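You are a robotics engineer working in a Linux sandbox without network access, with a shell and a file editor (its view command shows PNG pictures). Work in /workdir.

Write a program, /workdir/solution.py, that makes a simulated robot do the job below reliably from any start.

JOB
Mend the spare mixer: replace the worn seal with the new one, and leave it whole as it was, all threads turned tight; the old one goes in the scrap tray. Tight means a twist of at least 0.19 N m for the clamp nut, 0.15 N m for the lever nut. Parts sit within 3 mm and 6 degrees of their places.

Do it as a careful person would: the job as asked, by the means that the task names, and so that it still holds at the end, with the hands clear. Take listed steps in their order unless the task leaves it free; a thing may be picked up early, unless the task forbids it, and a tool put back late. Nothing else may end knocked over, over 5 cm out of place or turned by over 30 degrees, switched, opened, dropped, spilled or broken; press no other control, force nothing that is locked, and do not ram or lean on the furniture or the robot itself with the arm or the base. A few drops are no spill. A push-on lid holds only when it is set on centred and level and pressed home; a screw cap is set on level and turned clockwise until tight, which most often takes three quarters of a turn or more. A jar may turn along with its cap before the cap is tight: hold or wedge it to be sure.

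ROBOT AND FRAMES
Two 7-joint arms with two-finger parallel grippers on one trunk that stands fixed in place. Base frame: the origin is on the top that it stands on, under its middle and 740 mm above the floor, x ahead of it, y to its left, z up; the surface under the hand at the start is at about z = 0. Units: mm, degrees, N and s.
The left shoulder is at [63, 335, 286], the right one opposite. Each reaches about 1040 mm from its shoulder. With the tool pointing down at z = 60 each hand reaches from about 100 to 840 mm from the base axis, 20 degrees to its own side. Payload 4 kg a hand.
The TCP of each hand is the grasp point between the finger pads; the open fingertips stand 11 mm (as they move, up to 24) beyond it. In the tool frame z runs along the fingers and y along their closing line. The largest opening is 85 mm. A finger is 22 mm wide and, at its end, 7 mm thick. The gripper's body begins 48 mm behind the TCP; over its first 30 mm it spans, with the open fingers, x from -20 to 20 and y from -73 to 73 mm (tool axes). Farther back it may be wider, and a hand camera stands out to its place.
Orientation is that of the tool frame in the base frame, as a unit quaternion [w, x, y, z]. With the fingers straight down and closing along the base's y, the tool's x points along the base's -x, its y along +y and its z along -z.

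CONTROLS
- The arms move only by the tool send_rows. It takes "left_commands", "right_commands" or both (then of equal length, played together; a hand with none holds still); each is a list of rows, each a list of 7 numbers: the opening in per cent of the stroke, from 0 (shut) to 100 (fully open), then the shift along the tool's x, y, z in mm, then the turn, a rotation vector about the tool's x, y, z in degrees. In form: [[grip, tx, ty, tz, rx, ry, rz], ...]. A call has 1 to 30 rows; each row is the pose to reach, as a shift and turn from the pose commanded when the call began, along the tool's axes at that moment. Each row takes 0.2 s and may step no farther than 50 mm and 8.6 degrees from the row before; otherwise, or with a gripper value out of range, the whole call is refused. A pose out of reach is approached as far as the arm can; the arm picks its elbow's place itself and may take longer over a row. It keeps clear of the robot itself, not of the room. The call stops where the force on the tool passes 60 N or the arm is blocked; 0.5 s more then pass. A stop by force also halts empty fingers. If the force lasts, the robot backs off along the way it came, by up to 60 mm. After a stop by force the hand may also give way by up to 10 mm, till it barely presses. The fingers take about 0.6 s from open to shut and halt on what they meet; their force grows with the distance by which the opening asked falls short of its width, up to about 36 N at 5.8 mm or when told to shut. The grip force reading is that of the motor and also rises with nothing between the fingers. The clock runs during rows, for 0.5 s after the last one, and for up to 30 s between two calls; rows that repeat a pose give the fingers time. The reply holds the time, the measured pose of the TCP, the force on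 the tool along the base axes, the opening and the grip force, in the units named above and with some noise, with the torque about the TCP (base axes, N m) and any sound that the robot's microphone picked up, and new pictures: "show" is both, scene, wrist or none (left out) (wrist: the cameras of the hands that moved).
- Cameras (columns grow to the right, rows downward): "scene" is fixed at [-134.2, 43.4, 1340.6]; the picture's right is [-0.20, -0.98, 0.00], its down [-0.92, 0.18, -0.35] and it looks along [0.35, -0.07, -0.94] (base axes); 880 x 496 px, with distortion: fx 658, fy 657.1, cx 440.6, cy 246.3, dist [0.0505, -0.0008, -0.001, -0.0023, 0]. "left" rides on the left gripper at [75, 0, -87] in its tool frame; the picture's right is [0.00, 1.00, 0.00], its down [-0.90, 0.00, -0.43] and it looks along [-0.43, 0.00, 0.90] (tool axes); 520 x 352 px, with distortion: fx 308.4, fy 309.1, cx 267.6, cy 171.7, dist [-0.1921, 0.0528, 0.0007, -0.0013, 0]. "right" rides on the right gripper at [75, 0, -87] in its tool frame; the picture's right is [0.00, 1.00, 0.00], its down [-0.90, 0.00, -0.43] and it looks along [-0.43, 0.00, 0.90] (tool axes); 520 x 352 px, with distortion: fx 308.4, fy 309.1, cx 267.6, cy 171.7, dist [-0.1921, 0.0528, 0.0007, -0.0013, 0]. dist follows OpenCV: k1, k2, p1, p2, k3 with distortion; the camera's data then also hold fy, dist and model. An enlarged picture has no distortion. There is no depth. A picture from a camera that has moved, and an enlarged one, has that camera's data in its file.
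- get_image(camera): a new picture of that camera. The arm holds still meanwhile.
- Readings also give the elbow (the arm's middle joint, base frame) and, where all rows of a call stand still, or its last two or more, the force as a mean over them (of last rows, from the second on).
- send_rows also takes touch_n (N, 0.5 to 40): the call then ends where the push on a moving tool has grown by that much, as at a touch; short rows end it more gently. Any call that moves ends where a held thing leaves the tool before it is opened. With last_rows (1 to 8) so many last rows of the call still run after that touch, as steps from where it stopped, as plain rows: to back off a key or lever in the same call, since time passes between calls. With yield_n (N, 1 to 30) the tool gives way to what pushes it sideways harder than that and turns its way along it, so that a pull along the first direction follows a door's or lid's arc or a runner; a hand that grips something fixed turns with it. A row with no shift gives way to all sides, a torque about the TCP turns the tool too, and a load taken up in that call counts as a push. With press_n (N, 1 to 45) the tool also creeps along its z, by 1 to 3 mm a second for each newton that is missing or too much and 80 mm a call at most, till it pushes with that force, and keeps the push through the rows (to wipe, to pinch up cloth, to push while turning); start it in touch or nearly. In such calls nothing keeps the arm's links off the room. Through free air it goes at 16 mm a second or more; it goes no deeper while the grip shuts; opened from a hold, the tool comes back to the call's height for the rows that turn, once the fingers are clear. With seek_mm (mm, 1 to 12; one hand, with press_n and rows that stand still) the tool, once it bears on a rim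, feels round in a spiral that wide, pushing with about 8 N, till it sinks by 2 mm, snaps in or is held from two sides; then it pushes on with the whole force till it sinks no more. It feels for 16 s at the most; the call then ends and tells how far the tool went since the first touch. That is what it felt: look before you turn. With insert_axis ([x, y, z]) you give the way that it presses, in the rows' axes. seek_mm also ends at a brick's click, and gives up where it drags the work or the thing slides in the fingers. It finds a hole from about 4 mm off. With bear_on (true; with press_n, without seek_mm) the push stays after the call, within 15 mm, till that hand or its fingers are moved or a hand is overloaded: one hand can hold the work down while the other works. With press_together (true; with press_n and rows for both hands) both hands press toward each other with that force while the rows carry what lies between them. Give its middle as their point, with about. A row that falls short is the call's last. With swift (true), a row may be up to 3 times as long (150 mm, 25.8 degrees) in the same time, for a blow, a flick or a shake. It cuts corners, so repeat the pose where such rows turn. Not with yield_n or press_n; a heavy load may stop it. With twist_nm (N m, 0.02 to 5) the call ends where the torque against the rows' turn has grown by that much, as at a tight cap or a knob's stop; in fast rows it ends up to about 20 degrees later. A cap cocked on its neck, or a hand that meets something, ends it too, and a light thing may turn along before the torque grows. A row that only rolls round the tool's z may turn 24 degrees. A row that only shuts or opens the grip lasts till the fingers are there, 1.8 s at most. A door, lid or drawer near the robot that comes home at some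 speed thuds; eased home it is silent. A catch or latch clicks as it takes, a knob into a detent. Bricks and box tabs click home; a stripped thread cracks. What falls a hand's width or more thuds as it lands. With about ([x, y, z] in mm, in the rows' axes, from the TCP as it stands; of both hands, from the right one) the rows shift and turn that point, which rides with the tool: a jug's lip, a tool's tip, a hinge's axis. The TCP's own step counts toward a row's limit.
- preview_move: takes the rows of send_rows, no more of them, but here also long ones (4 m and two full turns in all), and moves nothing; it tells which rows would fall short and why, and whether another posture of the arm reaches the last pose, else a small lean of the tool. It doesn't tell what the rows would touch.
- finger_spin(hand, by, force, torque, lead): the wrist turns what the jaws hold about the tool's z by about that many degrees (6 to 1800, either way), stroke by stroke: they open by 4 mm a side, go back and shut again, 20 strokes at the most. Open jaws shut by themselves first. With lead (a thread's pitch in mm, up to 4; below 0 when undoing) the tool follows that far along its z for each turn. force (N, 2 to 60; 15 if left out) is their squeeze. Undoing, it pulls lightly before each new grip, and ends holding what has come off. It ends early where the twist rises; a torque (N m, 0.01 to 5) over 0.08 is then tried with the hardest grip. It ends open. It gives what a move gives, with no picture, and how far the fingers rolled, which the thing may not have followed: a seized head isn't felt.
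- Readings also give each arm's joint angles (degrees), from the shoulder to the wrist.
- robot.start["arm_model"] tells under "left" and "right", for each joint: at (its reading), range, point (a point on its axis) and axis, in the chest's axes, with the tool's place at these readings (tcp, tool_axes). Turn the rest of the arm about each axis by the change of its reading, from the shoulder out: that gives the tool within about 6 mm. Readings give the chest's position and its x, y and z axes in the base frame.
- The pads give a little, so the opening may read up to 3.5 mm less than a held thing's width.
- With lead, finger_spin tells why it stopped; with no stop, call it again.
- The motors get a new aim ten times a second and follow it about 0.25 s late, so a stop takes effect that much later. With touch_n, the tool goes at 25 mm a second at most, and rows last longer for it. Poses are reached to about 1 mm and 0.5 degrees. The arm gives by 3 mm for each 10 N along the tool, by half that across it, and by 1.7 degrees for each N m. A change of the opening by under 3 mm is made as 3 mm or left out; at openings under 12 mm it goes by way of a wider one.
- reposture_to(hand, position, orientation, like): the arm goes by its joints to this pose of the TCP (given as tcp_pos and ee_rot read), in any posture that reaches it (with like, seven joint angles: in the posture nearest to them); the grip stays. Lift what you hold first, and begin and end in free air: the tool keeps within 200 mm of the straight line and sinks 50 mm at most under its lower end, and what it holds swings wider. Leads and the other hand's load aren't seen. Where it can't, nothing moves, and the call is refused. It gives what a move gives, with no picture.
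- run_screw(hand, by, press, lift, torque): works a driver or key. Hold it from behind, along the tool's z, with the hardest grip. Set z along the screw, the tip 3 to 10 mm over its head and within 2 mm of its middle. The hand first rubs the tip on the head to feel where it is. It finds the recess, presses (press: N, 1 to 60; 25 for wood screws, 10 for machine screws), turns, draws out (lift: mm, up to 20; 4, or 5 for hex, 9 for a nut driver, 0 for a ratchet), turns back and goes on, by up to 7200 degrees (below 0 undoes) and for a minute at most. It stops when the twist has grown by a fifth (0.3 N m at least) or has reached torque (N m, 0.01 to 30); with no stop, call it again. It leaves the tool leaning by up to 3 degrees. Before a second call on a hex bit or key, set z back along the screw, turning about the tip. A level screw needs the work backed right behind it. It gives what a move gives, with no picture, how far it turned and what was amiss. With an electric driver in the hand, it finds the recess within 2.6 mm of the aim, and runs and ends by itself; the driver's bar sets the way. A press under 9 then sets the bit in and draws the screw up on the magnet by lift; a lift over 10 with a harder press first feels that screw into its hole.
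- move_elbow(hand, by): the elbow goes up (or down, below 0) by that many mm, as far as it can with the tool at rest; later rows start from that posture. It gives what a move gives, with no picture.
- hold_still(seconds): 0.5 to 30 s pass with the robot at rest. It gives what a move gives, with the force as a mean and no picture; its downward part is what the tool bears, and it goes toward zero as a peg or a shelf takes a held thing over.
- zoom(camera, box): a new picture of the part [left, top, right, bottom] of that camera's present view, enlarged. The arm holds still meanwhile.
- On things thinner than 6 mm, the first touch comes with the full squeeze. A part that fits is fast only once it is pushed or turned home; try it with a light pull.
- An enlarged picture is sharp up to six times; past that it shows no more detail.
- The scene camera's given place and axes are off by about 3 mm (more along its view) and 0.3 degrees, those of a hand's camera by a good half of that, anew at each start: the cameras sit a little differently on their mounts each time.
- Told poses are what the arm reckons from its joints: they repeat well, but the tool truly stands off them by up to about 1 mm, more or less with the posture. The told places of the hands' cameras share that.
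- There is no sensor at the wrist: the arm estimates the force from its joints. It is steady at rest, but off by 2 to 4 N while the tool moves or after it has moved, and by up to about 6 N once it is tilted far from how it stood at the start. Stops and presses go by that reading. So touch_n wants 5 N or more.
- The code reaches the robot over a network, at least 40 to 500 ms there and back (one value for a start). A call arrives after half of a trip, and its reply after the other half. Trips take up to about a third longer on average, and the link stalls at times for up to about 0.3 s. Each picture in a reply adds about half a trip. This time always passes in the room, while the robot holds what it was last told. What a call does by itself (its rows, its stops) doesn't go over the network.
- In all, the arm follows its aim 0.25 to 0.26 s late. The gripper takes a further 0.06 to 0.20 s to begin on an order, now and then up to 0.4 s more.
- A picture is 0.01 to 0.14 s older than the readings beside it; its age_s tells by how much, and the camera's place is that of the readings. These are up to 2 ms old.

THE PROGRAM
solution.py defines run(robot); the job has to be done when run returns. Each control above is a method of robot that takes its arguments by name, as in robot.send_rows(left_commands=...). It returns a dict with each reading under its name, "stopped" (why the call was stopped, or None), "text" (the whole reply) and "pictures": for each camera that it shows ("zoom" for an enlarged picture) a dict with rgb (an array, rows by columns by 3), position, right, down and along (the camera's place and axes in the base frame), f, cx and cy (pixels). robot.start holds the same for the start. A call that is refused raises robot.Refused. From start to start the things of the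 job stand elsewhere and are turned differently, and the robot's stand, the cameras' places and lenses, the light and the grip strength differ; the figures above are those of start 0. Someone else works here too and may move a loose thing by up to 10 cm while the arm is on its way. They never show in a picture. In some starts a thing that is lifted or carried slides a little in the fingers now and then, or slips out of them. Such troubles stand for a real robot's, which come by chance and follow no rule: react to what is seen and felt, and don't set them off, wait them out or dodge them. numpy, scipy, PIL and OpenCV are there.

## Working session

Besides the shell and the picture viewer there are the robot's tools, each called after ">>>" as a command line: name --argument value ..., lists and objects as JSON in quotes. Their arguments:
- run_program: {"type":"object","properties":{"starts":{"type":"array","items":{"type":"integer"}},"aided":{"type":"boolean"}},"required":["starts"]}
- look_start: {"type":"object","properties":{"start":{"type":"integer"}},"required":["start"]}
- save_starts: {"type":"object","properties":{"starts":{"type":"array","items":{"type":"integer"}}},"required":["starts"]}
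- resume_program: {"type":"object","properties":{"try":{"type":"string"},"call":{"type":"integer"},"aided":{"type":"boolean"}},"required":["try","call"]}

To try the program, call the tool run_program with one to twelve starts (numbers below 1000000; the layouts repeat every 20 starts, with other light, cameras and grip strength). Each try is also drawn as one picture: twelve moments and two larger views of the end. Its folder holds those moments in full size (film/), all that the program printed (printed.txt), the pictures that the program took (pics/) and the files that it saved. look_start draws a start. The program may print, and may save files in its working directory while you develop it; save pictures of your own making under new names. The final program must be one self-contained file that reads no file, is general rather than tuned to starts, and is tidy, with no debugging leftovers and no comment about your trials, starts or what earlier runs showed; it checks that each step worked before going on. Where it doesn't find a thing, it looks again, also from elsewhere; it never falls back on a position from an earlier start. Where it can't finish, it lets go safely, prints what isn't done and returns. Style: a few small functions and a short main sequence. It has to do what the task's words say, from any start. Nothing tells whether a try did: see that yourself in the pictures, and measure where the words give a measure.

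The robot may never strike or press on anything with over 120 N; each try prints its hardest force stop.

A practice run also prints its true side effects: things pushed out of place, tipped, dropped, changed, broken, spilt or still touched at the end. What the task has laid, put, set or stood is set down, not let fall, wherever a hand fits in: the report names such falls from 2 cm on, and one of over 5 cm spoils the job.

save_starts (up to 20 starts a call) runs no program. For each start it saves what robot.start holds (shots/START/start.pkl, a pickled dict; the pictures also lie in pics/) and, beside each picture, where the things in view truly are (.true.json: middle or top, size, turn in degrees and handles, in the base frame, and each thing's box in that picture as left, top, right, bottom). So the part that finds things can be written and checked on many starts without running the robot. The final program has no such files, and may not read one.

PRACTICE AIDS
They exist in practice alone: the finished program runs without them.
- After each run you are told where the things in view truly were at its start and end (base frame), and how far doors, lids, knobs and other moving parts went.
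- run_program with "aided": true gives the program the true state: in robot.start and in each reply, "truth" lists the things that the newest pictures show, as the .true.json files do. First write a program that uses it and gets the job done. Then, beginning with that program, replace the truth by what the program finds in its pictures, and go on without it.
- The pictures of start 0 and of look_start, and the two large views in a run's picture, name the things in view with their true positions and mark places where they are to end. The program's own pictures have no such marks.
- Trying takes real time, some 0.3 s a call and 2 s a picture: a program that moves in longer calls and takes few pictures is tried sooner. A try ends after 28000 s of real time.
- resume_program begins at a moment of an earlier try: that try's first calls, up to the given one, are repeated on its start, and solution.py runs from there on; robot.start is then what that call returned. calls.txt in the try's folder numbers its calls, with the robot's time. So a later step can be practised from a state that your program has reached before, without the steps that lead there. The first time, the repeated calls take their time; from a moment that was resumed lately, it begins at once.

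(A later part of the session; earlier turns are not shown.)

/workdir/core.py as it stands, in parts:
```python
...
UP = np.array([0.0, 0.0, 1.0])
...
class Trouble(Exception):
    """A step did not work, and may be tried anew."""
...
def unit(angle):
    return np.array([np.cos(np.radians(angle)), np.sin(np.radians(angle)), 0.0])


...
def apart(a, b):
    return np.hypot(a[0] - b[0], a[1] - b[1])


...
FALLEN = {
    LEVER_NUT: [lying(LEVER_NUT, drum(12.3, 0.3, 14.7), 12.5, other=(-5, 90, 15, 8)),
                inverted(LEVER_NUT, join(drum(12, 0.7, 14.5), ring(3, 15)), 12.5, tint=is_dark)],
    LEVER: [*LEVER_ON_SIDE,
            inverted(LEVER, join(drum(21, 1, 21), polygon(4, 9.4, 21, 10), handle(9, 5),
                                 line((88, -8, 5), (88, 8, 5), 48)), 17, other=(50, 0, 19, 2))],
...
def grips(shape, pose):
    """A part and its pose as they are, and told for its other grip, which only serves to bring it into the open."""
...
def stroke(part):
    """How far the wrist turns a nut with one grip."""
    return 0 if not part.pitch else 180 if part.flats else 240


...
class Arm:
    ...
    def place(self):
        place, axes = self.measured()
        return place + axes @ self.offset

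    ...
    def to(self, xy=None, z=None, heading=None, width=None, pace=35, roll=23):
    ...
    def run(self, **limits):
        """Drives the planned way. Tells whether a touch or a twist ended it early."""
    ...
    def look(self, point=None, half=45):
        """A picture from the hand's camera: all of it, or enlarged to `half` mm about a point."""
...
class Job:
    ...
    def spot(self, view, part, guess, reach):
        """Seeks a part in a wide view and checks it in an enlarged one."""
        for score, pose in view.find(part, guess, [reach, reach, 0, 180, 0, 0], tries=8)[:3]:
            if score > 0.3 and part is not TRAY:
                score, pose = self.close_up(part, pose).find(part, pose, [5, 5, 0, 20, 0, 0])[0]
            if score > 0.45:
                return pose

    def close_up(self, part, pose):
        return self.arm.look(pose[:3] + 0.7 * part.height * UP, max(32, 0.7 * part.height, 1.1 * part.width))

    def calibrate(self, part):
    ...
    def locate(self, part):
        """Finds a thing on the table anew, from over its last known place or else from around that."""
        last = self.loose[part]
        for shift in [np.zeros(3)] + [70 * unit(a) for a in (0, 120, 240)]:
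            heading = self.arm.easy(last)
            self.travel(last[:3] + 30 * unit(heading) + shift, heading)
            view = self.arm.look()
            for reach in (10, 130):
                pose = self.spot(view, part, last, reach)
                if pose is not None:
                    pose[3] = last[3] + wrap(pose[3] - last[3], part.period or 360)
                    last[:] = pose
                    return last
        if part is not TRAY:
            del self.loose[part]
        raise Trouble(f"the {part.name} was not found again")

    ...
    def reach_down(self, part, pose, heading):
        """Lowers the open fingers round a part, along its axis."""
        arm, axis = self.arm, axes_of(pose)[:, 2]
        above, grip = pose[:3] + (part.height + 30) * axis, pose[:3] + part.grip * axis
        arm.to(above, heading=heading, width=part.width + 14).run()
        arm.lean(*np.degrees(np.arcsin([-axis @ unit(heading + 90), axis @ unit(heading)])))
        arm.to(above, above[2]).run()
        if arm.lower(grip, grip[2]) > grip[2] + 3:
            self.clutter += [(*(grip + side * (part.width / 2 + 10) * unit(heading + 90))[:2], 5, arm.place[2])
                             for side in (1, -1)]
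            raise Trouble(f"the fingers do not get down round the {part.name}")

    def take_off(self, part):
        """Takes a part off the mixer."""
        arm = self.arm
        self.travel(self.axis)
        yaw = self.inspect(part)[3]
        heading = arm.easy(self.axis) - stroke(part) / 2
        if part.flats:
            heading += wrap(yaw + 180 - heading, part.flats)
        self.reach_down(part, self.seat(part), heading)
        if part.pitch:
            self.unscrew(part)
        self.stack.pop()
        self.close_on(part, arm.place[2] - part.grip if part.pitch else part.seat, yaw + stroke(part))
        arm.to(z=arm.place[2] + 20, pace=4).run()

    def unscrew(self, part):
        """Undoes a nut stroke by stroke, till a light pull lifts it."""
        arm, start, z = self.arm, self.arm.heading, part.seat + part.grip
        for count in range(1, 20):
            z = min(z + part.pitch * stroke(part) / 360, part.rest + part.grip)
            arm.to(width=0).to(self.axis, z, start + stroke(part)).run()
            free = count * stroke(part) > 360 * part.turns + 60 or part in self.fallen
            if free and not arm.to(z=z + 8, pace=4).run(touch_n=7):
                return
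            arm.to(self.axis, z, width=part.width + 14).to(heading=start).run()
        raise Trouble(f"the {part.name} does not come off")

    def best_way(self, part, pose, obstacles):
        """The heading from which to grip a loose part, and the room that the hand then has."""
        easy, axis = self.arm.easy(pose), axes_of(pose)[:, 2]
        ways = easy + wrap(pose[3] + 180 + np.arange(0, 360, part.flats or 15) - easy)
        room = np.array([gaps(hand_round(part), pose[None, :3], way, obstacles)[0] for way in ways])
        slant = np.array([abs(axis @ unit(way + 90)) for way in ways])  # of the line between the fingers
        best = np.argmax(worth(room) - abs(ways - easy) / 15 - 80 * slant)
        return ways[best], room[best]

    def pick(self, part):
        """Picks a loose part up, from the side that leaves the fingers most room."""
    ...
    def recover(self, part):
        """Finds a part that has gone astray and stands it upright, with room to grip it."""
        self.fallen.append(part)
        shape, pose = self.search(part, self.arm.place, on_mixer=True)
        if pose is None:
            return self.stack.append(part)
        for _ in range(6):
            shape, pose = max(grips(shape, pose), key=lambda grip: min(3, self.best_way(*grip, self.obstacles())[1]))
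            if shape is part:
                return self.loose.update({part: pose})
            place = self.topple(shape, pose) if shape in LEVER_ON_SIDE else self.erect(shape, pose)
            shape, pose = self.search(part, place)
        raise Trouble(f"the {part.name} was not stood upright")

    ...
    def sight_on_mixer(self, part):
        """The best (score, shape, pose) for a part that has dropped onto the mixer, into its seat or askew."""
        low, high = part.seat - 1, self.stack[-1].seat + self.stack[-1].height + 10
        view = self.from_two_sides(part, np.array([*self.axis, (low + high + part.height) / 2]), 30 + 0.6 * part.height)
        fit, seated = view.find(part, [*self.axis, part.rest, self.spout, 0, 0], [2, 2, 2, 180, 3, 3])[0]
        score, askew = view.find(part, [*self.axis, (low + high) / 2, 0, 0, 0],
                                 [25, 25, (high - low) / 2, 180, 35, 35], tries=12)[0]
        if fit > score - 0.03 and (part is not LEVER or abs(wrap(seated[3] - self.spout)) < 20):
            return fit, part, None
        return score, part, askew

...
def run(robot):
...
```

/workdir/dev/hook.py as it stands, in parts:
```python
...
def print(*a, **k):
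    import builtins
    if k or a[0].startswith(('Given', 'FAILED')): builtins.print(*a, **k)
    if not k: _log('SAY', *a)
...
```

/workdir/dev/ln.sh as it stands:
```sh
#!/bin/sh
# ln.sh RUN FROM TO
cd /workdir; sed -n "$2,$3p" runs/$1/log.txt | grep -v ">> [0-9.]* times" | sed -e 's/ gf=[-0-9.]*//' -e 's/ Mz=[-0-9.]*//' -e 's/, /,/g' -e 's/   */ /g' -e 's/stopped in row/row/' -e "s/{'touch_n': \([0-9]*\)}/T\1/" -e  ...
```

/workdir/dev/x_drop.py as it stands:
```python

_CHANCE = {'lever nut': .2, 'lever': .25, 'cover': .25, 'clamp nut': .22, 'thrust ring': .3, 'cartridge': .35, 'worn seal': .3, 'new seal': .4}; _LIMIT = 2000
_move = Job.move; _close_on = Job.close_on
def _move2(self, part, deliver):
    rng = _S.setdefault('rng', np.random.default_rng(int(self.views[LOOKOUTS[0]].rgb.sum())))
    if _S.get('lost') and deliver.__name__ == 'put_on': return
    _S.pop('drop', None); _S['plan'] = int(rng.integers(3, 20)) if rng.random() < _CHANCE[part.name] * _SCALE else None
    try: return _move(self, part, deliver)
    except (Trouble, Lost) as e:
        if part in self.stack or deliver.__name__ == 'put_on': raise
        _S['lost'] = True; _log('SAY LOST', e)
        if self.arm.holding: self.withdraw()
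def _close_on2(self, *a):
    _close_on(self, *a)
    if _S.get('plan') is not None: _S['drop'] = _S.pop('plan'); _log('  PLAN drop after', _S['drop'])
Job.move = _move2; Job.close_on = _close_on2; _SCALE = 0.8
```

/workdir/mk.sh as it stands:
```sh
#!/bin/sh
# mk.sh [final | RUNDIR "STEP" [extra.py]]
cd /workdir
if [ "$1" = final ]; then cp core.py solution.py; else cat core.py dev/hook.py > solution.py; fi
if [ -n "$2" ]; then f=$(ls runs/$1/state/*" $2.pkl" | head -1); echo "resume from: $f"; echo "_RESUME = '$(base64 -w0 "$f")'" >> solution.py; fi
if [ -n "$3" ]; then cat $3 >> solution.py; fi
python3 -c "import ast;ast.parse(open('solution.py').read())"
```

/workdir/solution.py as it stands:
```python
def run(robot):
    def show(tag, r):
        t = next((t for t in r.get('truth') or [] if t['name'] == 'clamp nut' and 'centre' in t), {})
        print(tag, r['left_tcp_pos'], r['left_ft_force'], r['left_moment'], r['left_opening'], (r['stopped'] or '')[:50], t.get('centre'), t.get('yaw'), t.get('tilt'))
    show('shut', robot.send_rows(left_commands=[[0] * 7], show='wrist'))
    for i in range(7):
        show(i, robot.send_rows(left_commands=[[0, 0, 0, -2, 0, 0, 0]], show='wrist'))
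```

```bash
cd /workdir; for r in 030_start241 030_start245 030_start247 025_start169 027_start210; do echo $r; grep -B1 -A3 "unscrew.*touch_n.*STOP" runs/$r/log.txt | grep unscrew | sed -e 's/ gf=.*STOP.*/ STOP/' -e 's/ gf=.*//' | cut -c1-130|head -5; done; grep -h "unscrew.*touch_n" runs/026*/log.txt runs/029*/log.txt | grep -o "F=\[[^]]*\]" | awk -F, '{print $3+0}' | sort -n | head -5 | xargs
```

```text
030_start241
[69] t=185.5 unscrew l  p=[278.9, -21.9, 194.0] F=[-0.8, -0.1, 2.1] Mz=-0.57 w=25.7
[70] t=186.7 unscrew l {'touch_n': 7} p=[279.0, -21.0, 194.0] F=[-0.2, -0.2, 0.3] Mz=-0.03 w=25.7 STOP
[71] t=190.8 unscrew l  p=[279.4, -20.8, 193.8] F=[0.7, -0.5, -0.3] Mz=-0.18 w=39.1
[72] t=195.9 unscrew l  p=[279.0, -20.5, 193.8] F=[-1.5, -0.7, -0.2] Mz=-0.08 w=25.7
[73] t=197.0 unscrew l {'touch_n': 7} p=[279.4, -20.4, 201.5] F=[-0.2, 0.8, -0.1] Mz=-0.17 w=25.7
030_start245
[69] t=184.8 unscrew l  p=[378.8, -120.6, 193.2] F=[-0.6, -1.9, -2.7] Mz=-0.13 w=25.9
[70] t=185.9 unscrew l {'touch_n': 7} p=[379.2, -119.9, 193.1] F=[0.1, -0.4, -1.5] Mz=0.06 w=25.9 STOP
[71] t=191.1 unscrew l  p=[378.5, -122.1, 193.4] F=[-1.7, 0.0, -1.9] Mz=0.0 w=39.6
[72] t=195.4 unscrew l  p=[378.3, -120.9, 194.7] F=[-0.3, 0.0, -0.6] Mz=-0.07 w=25.2
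[73] t=196.4 unscrew l {'touch_n': 7} p=[378.0, -121.0, 201.8] F=[0.1, 0.0, -0.6] Mz=-0.1 w=25.2
030_start247
[69] t=181.9 unscrew l  p=[378.3, -120.0, 193.0] F=[1.0, -1.5, -0.4] Mz=-0.18 w=25.5
[70] t=183.0 unscrew l {'touch_n': 7} p=[378.2, -120.0, 193.1] F=[0.9, -2.0, 0.3] Mz=0.06 w=25.5 STOP
[71] t=187.3 unscrew l  p=[378.3, -119.9, 193.2] F=[0.1, -1.4, -0.4] Mz=-0.03 w=39.1
[72] t=191.9 unscrew l  p=[377.4, -120.4, 194.6] F=[-0.6, -0.1, -1.0] Mz=-0.01 w=25.5
[73] t=192.9 unscrew l {'touch_n': 7} p=[377.7, -120.3, 202.3] F=[-0.1, -0.6, -1.5] Mz=0.04 w=25.5
025_start169
[220] t=577.8 unscrew l  p=[377.8, -121.6, 142.2] F=[0.9, -2.1, -0.5] Mz=-0.18 w=43.2
[221] t=579.0 unscrew l {'touch_n': 7} p=[377.8, -121.6, 142.2] F=[1.7, -2.7, -2.5] Mz=-0.18 w=43.2 STOP
[222] t=582.1 unscrew l  p=[380.6, -119.1, 140.6] F=[1.0, -1.3, -1.7] Mz=0.05 w=57.6
[223] t=586.3 unscrew l  p=[378.6, -121.0, 142.9] F=[-0.8, 0.0, -4.3] Mz=-0.03 w=43.2
[224] t=587.5 unscrew l {'touch_n': 7} p=[379.0, -120.8, 142.9] F=[-0.8, -1.2, -4.0] Mz=0.09 w=43.2 STOP
027_start210
[70] t=193.4 unscrew l  p=[379.2, -218.2, 192.8] F=[-1.8, 0.0, 2.0] Mz=-0.2 w=25.3
[71] t=194.5 unscrew l {'touch_n': 7} p=[379.1, -218.3, 192.8] F=[-0.1, -0.5, 1.8] Mz=0.15 w=25.3 STOP
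[72] t=199.2 unscrew l  p=[379.3, -217.9, 193.4] F=[-0.3, -1.1, 0.6] Mz=0.04 w=38.9
[73] t=204.1 unscrew l  p=[379.1, -218.2, 193.3] F=[-0.3, 0.6, 0.8] Mz=-0.04 w=25.3
[74] t=205.1 unscrew l {'touch_n': 7} p=[379.8, -217.4, 201.5] F=[-0.6, -0.1, -0.2] Mz=0.08 w=25.3
-5.7 -4.9 -4.4 -3.7 -3.6
```

```bash
cd /workdir; python3 - <<'E'
s=open('core.py').read()
def rep(a,b):
    global s
    assert s.count(a)==1,a
    s=s.replace(a,b)
rep('''        arm, start, z = self.arm, self.arm.heading, part.seat + part.grip
        for count in range(1, 20):
            z = min(z + part.pitch * stroke(part) / 360, part.rest + part.grip)
            arm.to(width=0).to(self.axis, z, start + stroke(part)).run()
            free = count * stroke(part) > 360 * part.turns + 60 or part in self.fallen
            if free and not arm.to(z=z + 8, pace=4).run(touch_n=7):
                return
            arm.to(self.axis, z, width=part.width + 14).to(heading=start).run()
        raise Trouble(f"the {part.name} does not come off")
''','''        arm, start, z = self.arm, self.arm.heading, part.seat + part.grip
        free = part in self.fallen
        for count in range(1, 20):
            if free and self.lifts():  # a nut that only rests on its thread may jam when it is turned
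                return
            z = min(z + part.pitch * stroke(part) / 360, part.rest + part.grip)
            free |= arm.to(width=0).to(self.axis, z, start + stroke(part)).run(twist_nm=0.9)
            free |= count * stroke(part) > 360 * part.turns + 60
            if free and self.lifts():
                return
            arm.to(self.axis, z, width=part.width + 14).to(heading=start).run()
        raise Trouble(f"the {part.name} does not come off")

    def lifts(self):
        """Grips what is between the fingers and tells whether it follows a light pull."""
        arm = self.arm
        if arm.width:
            arm.to(width=0).run()
        return not arm.to(z=arm.place[2] + 8, pace=4).run(touch_n=11)
''')
rep("else part.seat, yaw + stroke(part))","else part.seat, yaw + arm.heading - heading)")
rep('''            for reach in (10, 130):
                pose = self.spot(view, part, last, reach)''','''            for reach in (10, 130 if last[2] < 30 else 20):
                pose = self.spot(view, part, last, reach)''')
rep('''        return self.arm.look(pose[:3] + 0.7 * part.height * UP, max(32, 0.7 * part.height, 1.1 * part.width))
''','''        span = abs(part.outline[0]).max() if part.fallen else 0
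        return self.arm.look(pose[:3] + 0.7 * part.height * UP, max(32, 0.7 * part.height, 1.1 * part.width, span))
''')
rep("on_mixer=True)\n","on_mixer=apart(self.arm.place, self.axis) < 100)\n")
rep('''            return fit, part, None
        return score, part, askew''','''            score, askew = fit, None
        return score - 0.08, part, askew  # the mixer's own rims fit a round part fairly well''')
rep('''* unit(heading + 90))[:2], 5, arm.place[2])''','''* unit(heading + 90))[:2], 12, arm.place[2])''')
open('core.py','w').write(s)
E
python3 - <<'E'
import sys;sys.path.insert(0,'/workdir')
from core import *
for p in FALLEN:
    for f in FALLEN[p]:
        for s,_ in grips(f,np.zeros(6)): print(p.name,s.width,round(max(32,.7*s.height,1.1*s.width)),round(abs(s.outline[0]).max()),end=' | ')
E
grep -n "def sight_on_mixer" -A14 core.py
```

```text
lever nut 25 32 25 | lever nut 15 32 25 | lever nut 25 32 15 | lever 42 46 79 | lever 42 46 79 | lever 42 46 88 | lever 19 32 71 | cover 55 61 55 | cover 70 77 55 | cover 55 61 70 | clamp nut 48 53 44 | clamp nut 64 70 44 | clamp nut 44 48 64 | thrust ring 36 40 36 | thrust ring 36 40 37 | thrust ring 36 40 34 | cartridge 35 38 47 | cartridge 36 40 53 | worn seal 35 38 35 | worn seal 35 38 35 | worn seal 35 38 32 | new seal 35 38 35 | new seal 35 38 35 | new seal 35 38 32 | 1113:    def sight_on_mixer(self, part):
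1114-        """The best (score, shape, pose) for a part that has dropped onto the mixer, into its seat or askew."""
1115-        low, high = part.seat - 1, self.stack[-1].seat + self.stack[-1].height + 10
1116-        view = self.from_two_sides(part, np.array([*self.axis, (low + high + part.height) / 2]), 30 + 0.6 * part.height)
1117-        fit, seated = view.find(part, [*self.axis, part.rest, self.spout, 0, 0], [2, 2, 2, 180, 3, 3])[0]
1118-        score, askew = view.find(part, [*self.axis, (low + high) / 2, 0, 0, 0],
1119-                                 [25, 25, (high - low) / 2, 180, 35, 35], tries=12)[0]
1120-        if fit > score - 0.03 and (part is not LEVER or abs(wrap(seated[3] - self.spout)) < 20):
1121-            score, askew = fit, None
1122-        return score - 0.08, part, askew  # the mixer's own rims fit a round part fairly well
1123-
1124-    def erect(self, shape, pose):
1125-        """Carries a fallen part into the open and turns it a step nearer to upright. Gives its new place."""
1126-        self.loose[shape] = pose
1127-        self.pick(shape)
```

```bash
cd /workdir; python3 - <<'E'
s=open('core.py').read()
def rep(a,b):
    global s
    assert s.count(a)==1,a
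    s=s.replace(a,b)
rep("abs(part.outline[0]).max() if","abs(part.outline[0, :, :2]).max() if")
rep('''            score, askew = fit, None
        return score - 0.08, part, askew  #''','''            askew = None
        return max(fit, score) - 0.08, part, askew  #''')
open('core.py','w').write(s)
E
awk 'length>120{print FILENAME":"FNR": "$0}' core.py; ./mk.sh "" "" dev/x_drop.py; cd dev; for s in 7 8 9; do timeout 500 python3 mock.py $s 2>&1 | tail -3; grep -c . /tmp/mock/log.txt; grep -E "^(FAILED|Traceback|SAY (Given|LOST))" /tmp/mock/log.txt | cut -c1-90 ; done; cd ..; W=150 dev/ln.sh 030_start240 372 392 | cut -c1-130; W=150 dev/ln.sh 030_start245 495 507
```

```text
617
574
516
 >> heard: pop
[246] take_off l p=[278.7,-118.8,156.2] F=[1.2,1.0,-1.9] w=55.3 
== park cover call=246
[247] travel l p=[450.5,200.0,251.5] F=[0.5,1.5,-0.9] w=55.3 
[248] set_down l p=[450.3,200.6,153.5] F=[1.6,1.4,-1.6] w=55.3 
 FIND 249 measure_hold cover [0.82,0.78,0.33] [ -0.6 1.8 -60. -116.3 0. 0.3] err=[-0.8 1.7 0.5] 0.0 tilt=0.0 0.3s
 FIND 249 measure_hold cover [0.75] [ -0.5 1.7 -60.1 -116.3 -0.1 0. ] err=[-0.7 1.5 0.4] 0.0 tilt=0.0 0.1s
[250] set_down l p=[449.4,197.6,151.6] F=[1.4,1.5,-1.7] w=55.3 
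[251] set_down l T7 p=[449.9,198.0,81.2] F=[1.1,1.4,0.6] w=55.3 STOP row 16 touch
[252] set_down l T7 p=[450.4,197.5,81.1] F=[-0.3,1.7,-1.8] w=55.3 STOP row 3 touch
SAY cover: something is in the way of the cover
== back_off cover call=252
[253] back_off l p=[448.4,198.5,296.4] F=[1.3,2.5,-2.9] w=55.3 
== park cover call=253
[254] travel l p=[419.8,278.6,250.2] F=[1.6,-0.1,-0.7] w=55.3 
[255] set_down l p=[420.4,278.9,153.2] F=[1.9,1.2,-1.2] w=55.3 
 FIND 256 measure_hold cover [0.84,0.83,0.82] [ -2.7 1.5 -59.8 -116.3 -0.3 2.7] err=[-2.9 2.2 0.4] 0.0 tilt=3.0 0.3s
[257] set_down l p=[419.5,278.6,151.5] F=[2.3,1.6,-2.6] w=55.3 
[258] set_down l T7 p=[419.2,277.9,60.1] F=[1.8,0.8,-2.3] w=55.3 STOP row 20 touch
[259] set_down l T7 p=[419.5,277.9,60.1] F=[1.8,1.5,-1.0] w=55.3 STOP row 2 touch
 FIND 347 inspect cartridge [0.62,0.61,0.61] [ 378.1 -120.3 93.5 175.9 0. 0. ] err=[-0.9 0.7 0. ] -6.1 tilt=0.0 0.7s
== move thrust ring put_on call=347
== pick thrust ring call=347
[348] travel l p=[557.1,170.3,210.5] F=[0.4,1.1,-1.0] w=85.2 
 FIND 349 spot thrust ring [0.82,0.82,0.82] [531.4 179.8 0. 85.3 0. 0. ] err=[-0.6 -0.2 0. ] 0.0 tilt=180.0 0.7s
 FIND 350 spot thrust ring [0.88,0.87,0.87] [530.4 179. 0. 85.3 0. 0. ] err=[-1.6 -1. 0. ] 0.0 tilt=180.0 0.4s
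[351] travel l p=[529.8,179.1,211.0] F=[0.4,0.7,-0.3] w=85.2 
[352] pick l p=[529.4,179.2,55.2] F=[-0.5,1.0,-0.7] w=50.4 
 FIND 353 pick thrust ring [0.0,0.0,0.0] [538.3 187. 0. 85.3 0. 0. ] err=[-44.7 -33. 0. ] 0.0 tilt=180.0 0.3s
SAY thrust ring: the thrust ring is no longer there
== back_off thrust ring call=353
[354] back_off l p=[529.5,179.6,236.2] F=[0.5,0.9,-0.8] w=50.4 
```

```bash
cd /workdir; cp core.py dev/core_034.py; ./mk.sh final; cmp core.py solution.py
```

```text
(no output)
```

>>> run_program --starts '[300,301,302,303,304,305,306,307,308,309]'

```text
start 300: the program ran to its end; ended at 876 s after 389 calls; force stops 0; side effects: none; picture: runs/034_start300/film.png
truly, at the start (base frame, mm): new seal middle [215.0, 46.0, 22.0], turned -119.0 degrees; mixer lever middle [246.0, -120.0, 162.0], turned -90.0 degrees; chrome cover middle [279.0, -120.0, 111.0], turned -90.0 degrees; lever nut middle [279.0, -120.0, 174.0], turned -90.0 degrees; scrap tray top [349.0, 111.0, 4.0], turned -105.0 degrees; spare mixer leaflet middle [538.0, -109.0, 133.0], turned -91.0 degrees; glass lid middle [309.0, -290.0, 7.0], turned -90.0 degrees; yellow plum jar middle [289.0, -380.0, 35.0], turned -90.0 degrees; scrap tray middle [349.0, 111.0, 13.0], turned -105.0 degrees; glass lid middle [219.0, -295.0, 7.0], turned -90.0 degrees; cherry jar middle [199.0, -385.0, 35.0], turned -90.0 degrees; glass lid middle [379.0, -380.0, 7.0], turned -90.0 degrees; yellow plum jar middle [284.0, -470.0, 35.0], turned -90.0 degrees
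truly, at the end (base frame, mm): mixer cartridge middle [278.0, -120.0, 135.0], turned -91.0 degrees; mixer lever middle [246.0, -119.0, 162.0], turned -91.0 degrees; chrome cover middle [279.0, -120.0, 111.0], turned -91.0 degrees; lever nut middle [278.0, -120.0, 174.0], turned 106.0 degrees; worn seal middle [349.0, 111.0, 8.0], turned -39.0 degrees; scrap tray top [349.0, 111.0, 4.0], turned -105.0 degrees; spare mixer leaflet middle [538.0, -109.0, 133.0], turned -91.0 degrees; glass lid middle [309.0, -290.0, 7.0], turned -90.0 degrees; glass lid middle [219.0, -295.0, 7.0], turned -90.0 degrees; seal stand middle [216.0, 48.0, 9.0], turned 61.0 degrees; preserving rack middle [289.0, -640.0, 15.0], turned -90.0 degrees; yellow plum jar middle [284.0, -470.0, 35.0], turned -90.0 degrees; preserving leaflet middle [546.0, -640.0, 133.0], turned -90.0 degrees; yellow plum jar middle [289.0, -380.0, 35.0], turned -90.0 degrees; cherry jar middle [194.0, -475.0, 35.0], turned -90.0 degrees; scrap tray middle [349.0, 111.0, 13.0], turned -105.0 degrees

start 301: the program ran to its end; ended at 869 s after 337 calls; force stops 0; side effects: none; picture: runs/034_start301/film.png
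truly, at the start (base frame, mm): new seal middle [146.0, 138.0, 22.0], turned -58.0 degrees; mixer lever middle [246.0, -20.0, 162.0], turned -90.0 degrees; chrome cover middle [279.0, -20.0, 111.0], turned -90.0 degrees; lever nut middle [279.0, -20.0, 174.0], turned -90.0 degrees; scrap tray top [363.0, 148.0, 4.0], turned -79.0 degrees; spare mixer leaflet middle [550.0, -24.0, 133.0], turned -90.0 degrees; glass lid middle [309.0, -190.0, 7.0], turned -90.0 degrees; yellow plum jar middle [289.0, -280.0, 35.0], turned -90.0 degrees; scrap tray middle [363.0, 148.0, 13.0], turned -79.0 degrees; glass lid middle [219.0, -195.0, 7.0], turned -90.0 degrees; glass lid middle [379.0, -280.0, 7.0], turned -90.0 degrees; cherry jar middle [199.0, -285.0, 35.0], turned -90.0 degrees; yellow plum jar middle [284.0, -370.0, 35.0], turned -90.0 degrees; seal stand middle [146.0, 138.0, 9.0], turned 122.0 degrees; glass lid middle [374.0, -375.0, 7.0], turned -90.0 degrees; cherry jar middle [194.0, -375.0, 35.0], turned -90.0 degrees
truly, at the end (base frame, mm): new seal middle [279.0, -20.0, 90.0], turned -90.0 degrees; mixer cartridge middle [279.0, -20.0, 135.0], turned -93.0 degrees; mixer lever middle [438.0, 339.0, 15.0], turned -91.0 degrees; clamp nut middle [491.0, 450.0, 32.0], turned 50.0 degrees; chrome cover middle [421.0, 410.0, 35.0], turned -22.0 degrees; lever nut middle [422.0, 291.0, 8.0], turned 79.0 degrees; worn seal middle [366.0, 148.0, 8.0], turned -17.0 degrees; scrap tray top [363.0, 148.0, 4.0], turned -79.0 degrees; scrap tray middle [363.0, 148.0, 13.0], turned -79.0 degrees; spare mixer leaflet middle [550.0, -24.0, 133.0], turned -90.0 degrees; preserving rack middle [289.0, -540.0, 15.0], turned -90.0 degrees; seal stand middle [145.0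, 138.0, 9.0], turned 122.0 degrees; preserving leaflet middle [546.0, -540.0, 133.0], turned -90.0 degrees; yellow plum jar middle [284.0, -370.0, 35.0], turned -90.0 degrees; cherry jar middle [194.0, -375.0, 35.0], turned -90.0 degrees
thrust ring: it slipped out of the fingers
Given up: the thrust ring is nowhere to be seen.
Not done: put_on thrust ring, put_on clamp nut, put_on cover, put_on lever, put_on lever nut

start 302: the program ran to its end; ended at 958 s after 408 calls; force stops 0; side effects: none; picture: runs/034_start302/film.png
truly, at the start (base frame, mm): new seal middle [217.0, 153.0, 22.0], turned -83.0 degrees; mixer lever middle [296.0, -20.0, 162.0], turned -90.0 degrees; chrome cover middle [329.0, -20.0, 111.0], turned -90.0 degrees; lever nut middle [329.0, -20.0, 174.0], turned -90.0 degrees; scrap tray top [393.0, 211.0, 4.0], turned -68.0 degrees; glass lid middle [359.0, -190.0, 7.0], turned -90.0 degrees; spare mixer leaflet middle [585.0, 7.0, 133.0], turned -89.0 degrees; yellow plum jar middle [339.0, -280.0, 35.0], turned -90.0 degrees; glass lid middle [269.0, -195.0, 7.0], turned -90.0 degrees; cherry jar middle [249.0, -285.0, 35.0], turned -90.0 degrees; glass lid middle [429.0, -280.0, 7.0], turned -90.0 degrees; yellow plum jar middle [334.0, -370.0, 35.0], turned -90.0 degrees; scrap tray middle [393.0, 211.0, 13.0], turned -68.0 degrees; cherry jar middle [244.0, -375.0, 35.0], turned -90.0 degrees; seal stand middle [217.0, 153.0, 9.0], turned 97.0 degrees
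truly, at the end (base frame, mm): mixer lever middle [296.0, -19.0, 162.0], turned -91.0 degrees; chrome cover middle [329.0, -20.0, 111.0], turned -90.0 degrees; lever nut middle [329.0, -19.0, 174.0], turned 118.0 degrees; worn seal middle [396.0, 205.0, 8.0], turned -13.0 degrees; scrap tray top [393.0, 211.0, 4.0], turned -68.0 degrees; spare mixer leaflet middle [585.0, 7.0, 133.0], turned -89.0 degrees; glass lid middle [359.0, -190.0, 7.0], turned -90.0 degrees; glass lid middle [269.0, -195.0, 7.0], turned -90.0 degrees; seal stand middle [217.0, 153.0, 9.0], turned 97.0 degrees; preserving rack middle [339.0, -540.0, 15.0], turned -90.0 degrees; yellow plum jar middle [339.0, -280.0, 35.0], turned -90.0 degrees; scrap tray middle [393.0, 211.0, 13.0], turned -68.0 degrees; cherry jar middle [249.0, -285.0, 35.0], turned -90.0 degrees; glass lid middle [429.0, -280.0, 7.0], turned -90.0 degrees; preserving leaflet middle [596.0, -540.0, 133.0], turned -90.0 degrees; cherry jar middle [244.0, -375.0, 35.0], turned -90.0 degrees
thrust ring: the thrust ring is no longer there

start 303: the program ran to its end; ended at 930 s after 432 calls; force stops 0; side effects: none; picture: runs/034_start303/film.png
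truly, at the start (base frame, mm): new seal middle [156.0, 6.0, 22.0], turned -71.0 degrees; mixer lever middle [246.0, -120.0, 162.0], turned -90.0 degrees; chrome cover middle [279.0, -120.0, 111.0], turned -90.0 degrees; lever nut middle [279.0, -120.0, 174.0], turned -90.0 degrees; scrap tray top [345.0, 117.0, 4.0], turned -87.0 degrees; spare mixer leaflet middle [540.0, -127.0, 133.0], turned -88.0 degrees; glass lid middle [379.0, -380.0, 7.0], turned -90.0 degrees; yellow plum jar middle [289.0, -380.0, 35.0], turned -90.0 degrees; glass lid middle [309.0, -290.0, 7.0], turned -90.0 degrees; glass lid middle [374.0, -475.0, 7.0], turned -90.0 degrees; yellow plum jar middle [284.0, -470.0, 35.0], turned -90.0 degrees; glass lid middle [219.0, -295.0, 7.0], turned -90.0 degrees; cherry jar middle [199.0, -385.0, 35.0], turned -90.0 degrees; scrap tray middle [345.0, 117.0, 13.0], turned -87.0 degrees
truly, at the end (base frame, mm): mixer lever middle [246.0, -119.0, 162.0], turned -91.0 degrees; chrome cover middle [279.0, -120.0, 111.0], turned -90.0 degrees; lever nut middle [279.0, -120.0, 174.0], turned 111.0 degrees; worn seal middle [348.0, 117.0, 8.0], turned -22.0 degrees; scrap tray top [345.0, 117.0, 4.0], turned -87.0 degrees; spare mixer leaflet middle [540.0, -127.0, 133.0], turned -88.0 degrees; glass lid middle [309.0, -290.0, 7.0], turned -90.0 degrees; seal stand middle [155.0, 5.0, 9.0], turned 109.0 degrees; glass lid middle [219.0, -295.0, 7.0], turned -90.0 degrees; preserving rack middle [289.0, -640.0, 15.0], turned -90.0 degrees; yellow plum jar middle [284.0, -470.0, 35.0], turned -90.0 degrees; preserving leaflet middle [546.0, -640.0, 133.0], turned -90.0 degrees; yellow plum jar middle [289.0, -380.0, 35.0], turned -90.0 degrees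; cherry jar middle [194.0, -475.0, 35.0], turned -90.0 degrees; scrap tray middle [345.0, 117.0, 13.0], turned -87.0 degrees; cherry jar middle [199.0, -385.0, 35.0], turned -90.0 degrees
thrust ring: the thrust ring is no longer there
lever: the lever does not go on

start 304: the program ran to its end; ended at 858 s after 395 calls; force stops 0; side effects: none; picture: runs/034_start304/film.png
truly, at the start (base frame, mm): new seal middle [122.0, -16.0, 22.0], turned -109.0 degrees; mixer lever middle [246.0, -120.0, 162.0], turned -90.0 degrees; chrome cover middle [279.0, -120.0, 111.0], turned -90.0 degrees; lever nut middle [279.0, -120.0, 174.0], turned -90.0 degrees; scrap tray top [348.0, 2.0, 4.0], turned -11.0 degrees; spare mixer leaflet middle [536.0, -22.0, 133.0], turned -91.0 degrees; scrap tray middle [348.0, 2.0, 13.0], turned -11.0 degrees; yellow plum jar middle [289.0, -380.0, 35.0], turned -90.0 degrees; glass lid middle [309.0, -290.0, 7.0], turned -90.0 degrees; glass lid middle [379.0, -380.0, 7.0], turned -90.0 degrees; cherry jar middle [199.0, -385.0, 35.0], turned -90.0 degrees; yellow plum jar middle [284.0, -470.0, 35.0], turned -90.0 degrees; glass lid middle [219.0, -295.0, 7.0], turned -90.0 degrees; glass lid middle [374.0, -475.0, 7.0], turned -90.0 degrees
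truly, at the end (base frame, mm): mixer lever middle [247.0, -120.0, 162.0], turned -90.0 degrees; chrome cover middle [279.0, -120.0, 111.0], turned -90.0 degrees; lever nut middle [279.0, -119.0, 174.0], turned 112.0 degrees; worn seal middle [349.0, 1.0, 8.0], turned -125.0 degrees; scrap tray top [348.0, 2.0, 4.0], turned -11.0 degrees; scrap tray middle [348.0, 2.0, 13.0], turned -11.0 degrees; glass lid middle [309.0, -290.0, 7.0], turned -90.0 degrees; spare mixer leaflet middle [536.0, -22.0, 133.0], turned -91.0 degrees; glass lid middle [219.0, -295.0, 7.0], turned -90.0 degrees; seal stand middle [123.0, -15.0, 9.0], turned 71.0 degrees; preserving rack middle [289.0, -640.0, 15.0], turned -90.0 degrees; yellow plum jar middle [284.0, -470.0, 35.0], turned -90.0 degrees; preserving leaflet middle [546.0, -640.0, 133.0], turned -90.0 degrees; yellow plum jar middle [289.0, -380.0, 35.0], turned -90.0 degrees; cherry jar middle [194.0, -475.0, 35.0], turned -90.0 degrees; cherry jar middle [199.0, -385.0, 35.0], turned -90.0 degrees

start 305: the program ran to its end; ended at 815 s after 402 calls; force stops 0; side effects: none; picture: runs/034_start305/film.png
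truly, at the start (base frame, mm): new seal middle [329.0, 37.0, 22.0], turned -53.0 degrees; mixer lever middle [346.0, -120.0, 162.0], turned -90.0 degrees; chrome cover middle [379.0, -120.0, 111.0], turned -90.0 degrees; lever nut middle [379.0, -120.0, 174.0], turned -90.0 degrees; scrap tray top [466.0, 68.0, 4.0], turned -120.0 degrees; yellow plum jar middle [389.0, -380.0, 35.0], turned -90.0 degrees; seal stand middle [329.0, 37.0, 9.0], turned 127.0 degrees; cherry jar middle [299.0, -385.0, 35.0], turned -90.0 degrees; glass lid middle [409.0, -290.0, 7.0], turned -90.0 degrees; scrap tray middle [466.0, 68.0, 13.0], turned -120.0 degrees; glass lid middle [319.0, -295.0, 7.0], turned -90.0 degrees; yellow plum jar middle [384.0, -470.0, 35.0], turned -90.0 degrees; glass lid middle [479.0, -380.0, 7.0], turned -90.0 degrees; cherry jar middle [294.0, -475.0, 35.0], turned -90.0 degrees; spare mixer leaflet middle [653.0, -137.0, 133.0], turned -90.0 degrees; glass lid middle [474.0, -475.0, 7.0], turned -90.0 degrees
truly, at the end (base frame, mm): mixer lever middle [346.0, -117.0, 162.0], turned -93.0 degrees; chrome cover middle [379.0, -120.0, 111.0], turned -90.0 degrees; lever nut middle [379.0, -119.0, 174.0], turned 111.0 degrees; worn seal middle [466.0, 71.0, 8.0], turned -65.0 degrees; scrap tray top [466.0, 68.0, 4.0], turned -120.0 degrees; seal stand middle [330.0, 37.0, 9.0], turned 127.0 degrees; glass lid middle [409.0, -290.0, 7.0], turned -90.0 degrees; spare mixer leaflet middle [653.0, -137.0, 133.0], turned -90.0 degrees; glass lid middle [319.0, -295.0, 7.0], turned -90.0 degrees; cherry jar middle [294.0, -475.0, 35.0], turned -90.0 degrees; scrap tray middle [466.0, 68.0, 13.0], turned -120.0 degrees; preserving rack middle [389.0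, -640.0, 15.0], turned -90.0 degrees; yellow plum jar middle [384.0, -470.0, 35.0], turned -90.0 degrees; yellow plum jar middle [389.0, -380.0, 35.0], turned -90.0 degrees; cherry jar middle [299.0, -385.0, 35.0], turned -90.0 degrees; glass lid middle [479.0, -380.0, 7.0], turned -90.0 degrees
thrust ring: the fingers did not get the thrust ring

start 306: the program ran to its end; ended at 877 s after 393 calls; force stops 0; side effects: none; picture: runs/034_start306/film.png
truly, at the start (base frame, mm): new seal middle [302.0, 83.0, 22.0], turned -97.0 degrees; mixer lever middle [296.0, -70.0, 162.0], turned -90.0 degrees; chrome cover middle [329.0, -70.0, 111.0], turned -90.0 degrees; lever nut middle [329.0, -70.0, 174.0], turned -90.0 degrees; scrap tray top [413.0, 168.0, 4.0], turned -94.0 degrees; scrap tray middle [413.0, 168.0, 13.0], turned -94.0 degrees; seal stand middle [302.0, 83.0, 9.0], turned 83.0 degrees; yellow plum jar middle [339.0, -330.0, 35.0], turned -90.0 degrees; glass lid middle [359.0, -240.0, 7.0], turned -90.0 degrees; spare mixer leaflet middle [597.0, -98.0, 133.0], turned -90.0 degrees; glass lid middle [269.0, -245.0, 7.0], turned -90.0 degrees; cherry jar middle [249.0, -335.0, 35.0], turned -90.0 degrees
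truly, at the end (base frame, mm): mixer cartridge middle [329.0, -70.0, 135.0], turned -93.0 degrees; mixer lever middle [296.0, -68.0, 162.0], turned -94.0 degrees; chrome cover middle [329.0, -70.0, 111.0], turned -90.0 degrees; lever nut middle [329.0, -70.0, 174.0], turned 114.0 degrees; worn seal middle [417.0, 167.0, 8.0], turned -37.0 degrees; scrap tray top [413.0, 168.0, 4.0], turned -94.0 degrees; seal stand middle [303.0, 83.0, 9.0], turned 83.0 degrees; spare mixer leaflet middle [597.0, -98.0, 133.0], turned -90.0 degrees; glass lid middle [359.0, -240.0, 7.0], turned -90.0 degrees; glass lid middle [269.0, -245.0, 7.0], turned -90.0 degrees; preserving rack middle [339.0, -590.0, 15.0], turned -90.0 degrees; yellow plum jar middle [339.0, -330.0, 35.0], turned -90.0 degrees; cherry jar middle [249.0, -335.0, 35.0], turned -90.0 degrees; cherry jar middle [244.0, -425.0, 35.0], turned -90.0 degrees; yellow plum jar middle [334.0, -420.0, 35.0], turned -90.0 degrees; scrap tray middle [413.0, 168.0, 13.0], turned -94.0 degrees

start 307: the program ran to its end; ended at 956 s after 423 calls; force stops 0; side effects: none; picture: runs/034_start307/film.png
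truly, at the start (base frame, mm): new seal middle [228.0, -45.0, 22.0], turned -91.0 degrees; mixer lever middle [346.0, -120.0, 162.0], turned -90.0 degrees; chrome cover middle [379.0, -120.0, 111.0], turned -90.0 degrees; lever nut middle [379.0, -120.0, 174.0], turned -90.0 degrees; scrap tray top [440.0, 127.0, 4.0], turned -95.0 degrees; spare mixer leaflet middle [649.0, -62.0, 133.0], turned -89.0 degrees; glass lid middle [319.0, -295.0, 7.0], turned -90.0 degrees; cherry jar middle [299.0, -385.0, 35.0], turned -90.0 degrees; glass lid middle [409.0, -290.0, 7.0], turned -90.0 degrees; yellow plum jar middle [389.0, -380.0, 35.0], turned -90.0 degrees; scrap tray middle [440.0, 127.0, 13.0], turned -95.0 degrees
truly, at the end (base frame, mm): mixer cartridge middle [379.0, -120.0, 135.0], turned -90.0 degrees; mixer lever middle [346.0, -120.0, 162.0], turned -91.0 degrees; chrome cover middle [379.0, -120.0, 111.0], turned -89.0 degrees; lever nut middle [379.0, -120.0, 174.0], turned 117.0 degrees; worn seal middle [440.0, 127.0, 8.0], turned -38.0 degrees; scrap tray top [440.0, 127.0, 4.0], turned -95.0 degrees; glass lid middle [409.0, -290.0, 7.0], turned -90.0 degrees; seal stand middle [229.0, -45.0, 9.0], turned 89.0 degrees; spare mixer leaflet middle [649.0, -62.0, 133.0], turned -89.0 degrees; glass lid middle [319.0, -295.0, 7.0], turned -90.0 degrees; cherry jar middle [294.0, -475.0, 35.0], turned -90.0 degrees; preserving rack middle [389.0, -640.0, 15.0], turned -90.0 degrees; yellow plum jar middle [389.0, -380.0, 35.0], turned -90.0 degrees; yellow plum jar middle [384.0, -470.0, 35.0], turned -90.0 degrees; cherry jar middle [299.0, -385.0, 35.0], turned -90.0 degrees; scrap tray middle [440.0, 127.0, 13.0], turned -95.0 degrees
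cartridge: the cartridge does not go on

start 308: the program ran to its end; ended at 830 s after 389 calls; force stops 0; side effects: none; picture: runs/034_start308/film.png
truly, at the start (base frame, mm): new seal middle [166.0, 47.0, 22.0], turned -108.0 degrees; mixer lever middle [196.0, -120.0, 162.0], turned -90.0 degrees; chrome cover middle [229.0, -120.0, 111.0], turned -90.0 degrees; lever nut middle [229.0, -120.0, 174.0], turned -90.0 degrees; scrap tray top [297.0, 126.0, 4.0], turned -97.0 degrees; spare mixer leaflet middle [493.0, -100.0, 133.0], turned -88.0 degrees; yellow plum jar middle [239.0, -380.0, 35.0], turned -90.0 degrees; glass lid middle [329.0, -380.0, 7.0], turned -90.0 degrees; glass lid middle [259.0, -290.0, 7.0], turned -90.0 degrees; scrap tray middle [297.0, 126.0, 13.0], turned -97.0 degrees; yellow plum jar middle [234.0, -470.0, 35.0], turned -90.0 degrees; cherry jar middle [149.0, -385.0, 35.0], turned -90.0 degrees; glass lid middle [324.0, -475.0, 7.0], turned -90.0 degrees; glass lid middle [169.0, -295.0, 7.0], turned -90.0 degrees; seal stand middle [166.0, 47.0, 9.0], turned 72.0 degrees; cherry jar middle [144.0, -475.0, 35.0], turned -90.0 degrees
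truly, at the end (base frame, mm): mixer cartridge middle [229.0, -119.0, 135.0], turned -90.0 degrees; mixer lever middle [196.0, -120.0, 162.0], turned -90.0 degrees; chrome cover middle [229.0, -120.0, 111.0], turned -90.0 degrees; lever nut middle [229.0, -119.0, 174.0], turned 110.0 degrees; worn seal middle [298.0, 125.0, 8.0], turned -27.0 degrees; scrap tray top [297.0, 126.0, 4.0], turned -97.0 degrees; spare mixer leaflet middle [493.0, -100.0, 133.0], turned -88.0 degrees; preserving leaflet middle [496.0, -640.0, 133.0], turned -90.0 degrees; glass lid middle [259.0, -290.0, 7.0], turned -90.0 degrees; glass lid middle [169.0, -295.0, 7.0], turned -90.0 degrees; seal stand middle [166.0, 48.0, 9.0], turned 72.0 degrees; preserving rack middle [239.0, -640.0, 15.0], turned -90.0 degrees; yellow plum jar middle [234.0, -470.0, 35.0], turned -90.0 degrees; yellow plum jar middle [239.0, -380.0, 35.0], turned -90.0 degrees; cherry jar middle [149.0, -385.0, 35.0], turned -90.0 degrees; glass lid middle [324.0, -475.0, 7.0], turned -90.0 degrees

start 309: the program ran to its end; ended at 909 s after 389 calls; force stops 0; side effects: none; picture: runs/034_start309/film.png
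truly, at the start (base frame, mm): new seal middle [306.0, 39.0, 22.0], turned -108.0 degrees; mixer lever middle [346.0, -120.0, 162.0], turned -90.0 degrees; chrome cover middle [379.0, -120.0, 111.0], turned -90.0 degrees; lever nut middle [379.0, -120.0, 174.0], turned -90.0 degrees; scrap tray top [448.0, 126.0, 4.0], turned -105.0 degrees; glass lid middle [319.0, -295.0, 7.0], turned -90.0 degrees; seal stand middle [306.0, 39.0, 9.0], turned 72.0 degrees; scrap tray middle [448.0, 126.0, 13.0], turned -105.0 degrees; glass lid middle [409.0, -290.0, 7.0], turned -90.0 degrees; cherry jar middle [299.0, -385.0, 35.0], turned -90.0 degrees; yellow plum jar middle [389.0, -380.0, 35.0], turned -90.0 degrees
truly, at the end (base frame, mm): mixer cartridge middle [379.0, -120.0, 135.0], turned -91.0 degrees; mixer lever middle [346.0, -120.0, 162.0], turned -91.0 degrees; chrome cover middle [379.0, -120.0, 111.0], turned -90.0 degrees; lever nut middle [379.0, -120.0, 174.0], turned 134.0 degrees; worn seal middle [457.0, 126.0, 8.0], turned -49.0 degrees; scrap tray top [449.0, 126.0, 4.0], turned -105.0 degrees; spare mixer leaflet middle [636.0, -147.0, 133.0], turned -88.0 degrees; glass lid middle [409.0, -290.0, 7.0], turned -90.0 degrees; seal stand middle [305.0, 39.0, 9.0], turned 72.0 degrees; glass lid middle [319.0, -295.0, 7.0], turned -90.0 degrees; cherry jar middle [294.0, -475.0, 35.0], turned -90.0 degrees; preserving rack middle [389.0, -640.0, 15.0], turned -90.0 degrees; yellow plum jar middle [384.0, -470.0, 35.0], turned -90.0 degrees; yellow plum jar middle [389.0, -380.0, 35.0], turned -90.0 degrees; cherry jar middle [299.0, -385.0, 35.0], turned -90.0 degrees; scrap tray middle [449.0, 126.0, 13.0], turned -105.0 degrees
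```

View /workdir/runs/034_start301/film.png

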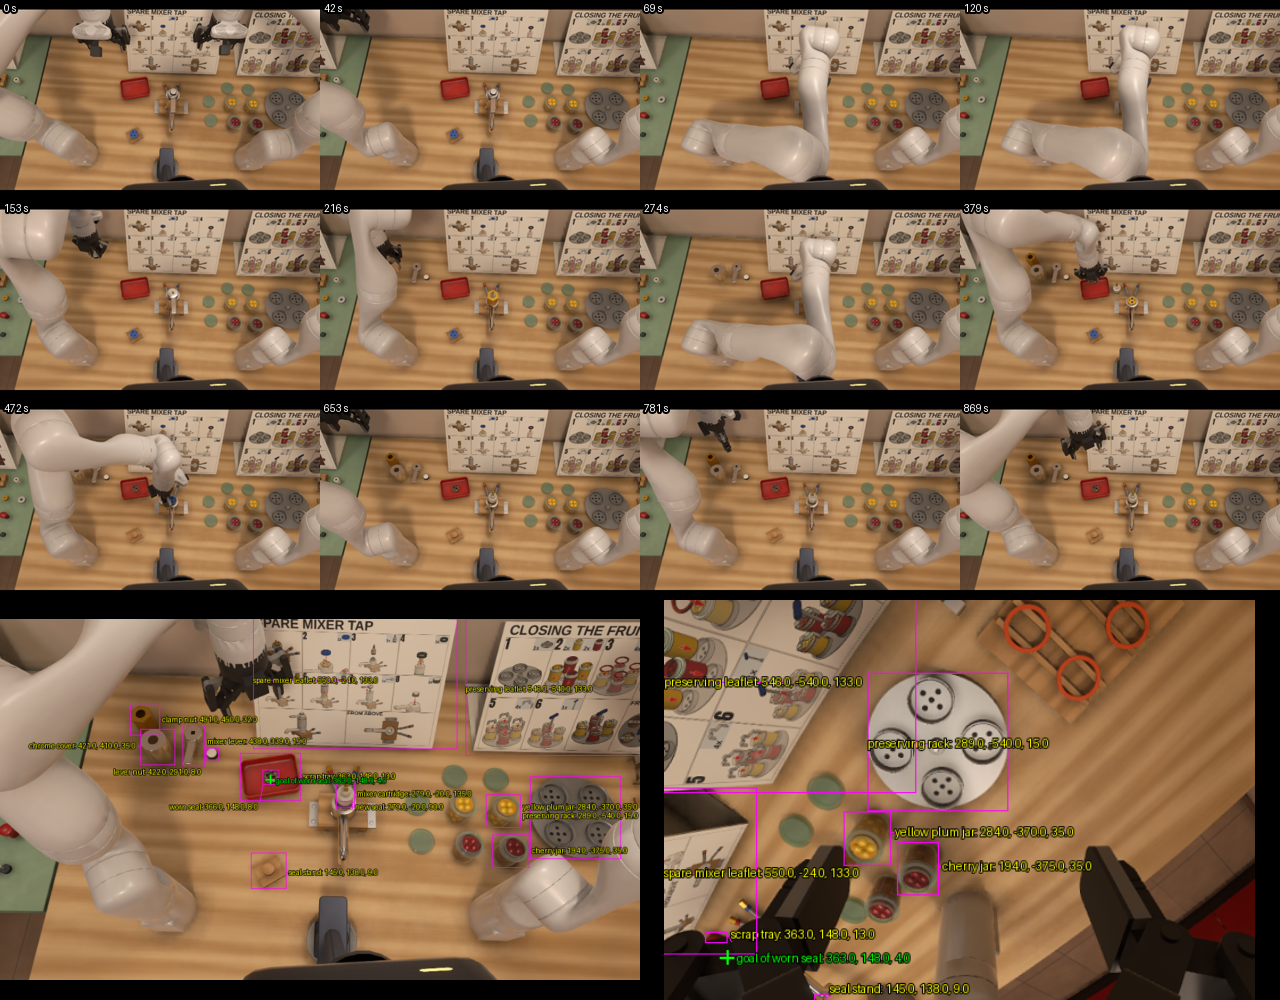

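```bash
cd /workdir; ls runs/034_start301/pics | grep png | tail -60 | xargs; awk 'NR>=240 && NR<=275' runs/034_start301/calls.txt | xargs -d'\n' | cut -c1-1500
```

```text
201_left.png 204_zoom.png 212_left.png 214_left.png 215_zoom.png 222_zoom.png 224_zoom.png 226_zoom.png 228_right.png 229_zoom.png 232_zoom.png 239_zoom.png 240_zoom.png 247_zoom.png 253_left.png 254_zoom.png 258_zoom.png 265_zoom.png 266_zoom.png 273_zoom.png 275_left.png 276_zoom.png 279_zoom.png 289_zoom.png 291_zoom.png 296_left.png 298_zoom.png 300_zoom.png 302_zoom.png 304_zoom.png 309_left.png 312_left.png 314_zoom.png 316_zoom.png 319_zoom.png 321_zoom.png 325_left.png 327_zoom.png 329_zoom.png 334_scene.png 336_zoom.png 338_zoom.png 340_zoom.png 342_zoom.png 345_zoom.png 347_zoom.png 352_zoom.png 354_zoom.png 360_zoom.png 362_zoom.png 364_zoom.png 366_zoom.png 369_zoom.png 371_zoom.png 373_zoom.png 375_zoom.png 378_zoom.png 380_zoom.png 382_zoom.png 384_zoom.png
240 494.1 s zoom 241 495.1 s send_rows 242 495.9 s send_rows 243 497.1 s send_rows 244 498.3 s send_rows 245 503.1 s send_rows 246 504.1 s send_rows 247 506.1 s send_rows 248 507.9 s send_rows 249 508.0 s zoom 250 510.6 s send_rows 251 510.6 s zoom 252 520.6 s send_rows 253 525.3 s reposture_to 254 526.1 s send_rows 255 526.2 s get_image 256 530.9 s send_rows 257 531.0 s zoom 258 533.7 s send_rows 259 533.8 s zoom 260 546.8 s send_rows 261 546.9 s zoom 262 549.5 s send_rows 263 549.5 s zoom 264 564.9 s send_rows 265 569.2 s reposture_to 266 571.5 s send_rows 267 571.6 s get_image 268 577.1 s reposture_to 269 578.1 s send_rows 270 578.2 s get_image 271 581.3 s send_rows 272 581.4 s zoom 273 583.9 s send_rows 274 584.0 s zoom 275 600.7 s send_rows
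```

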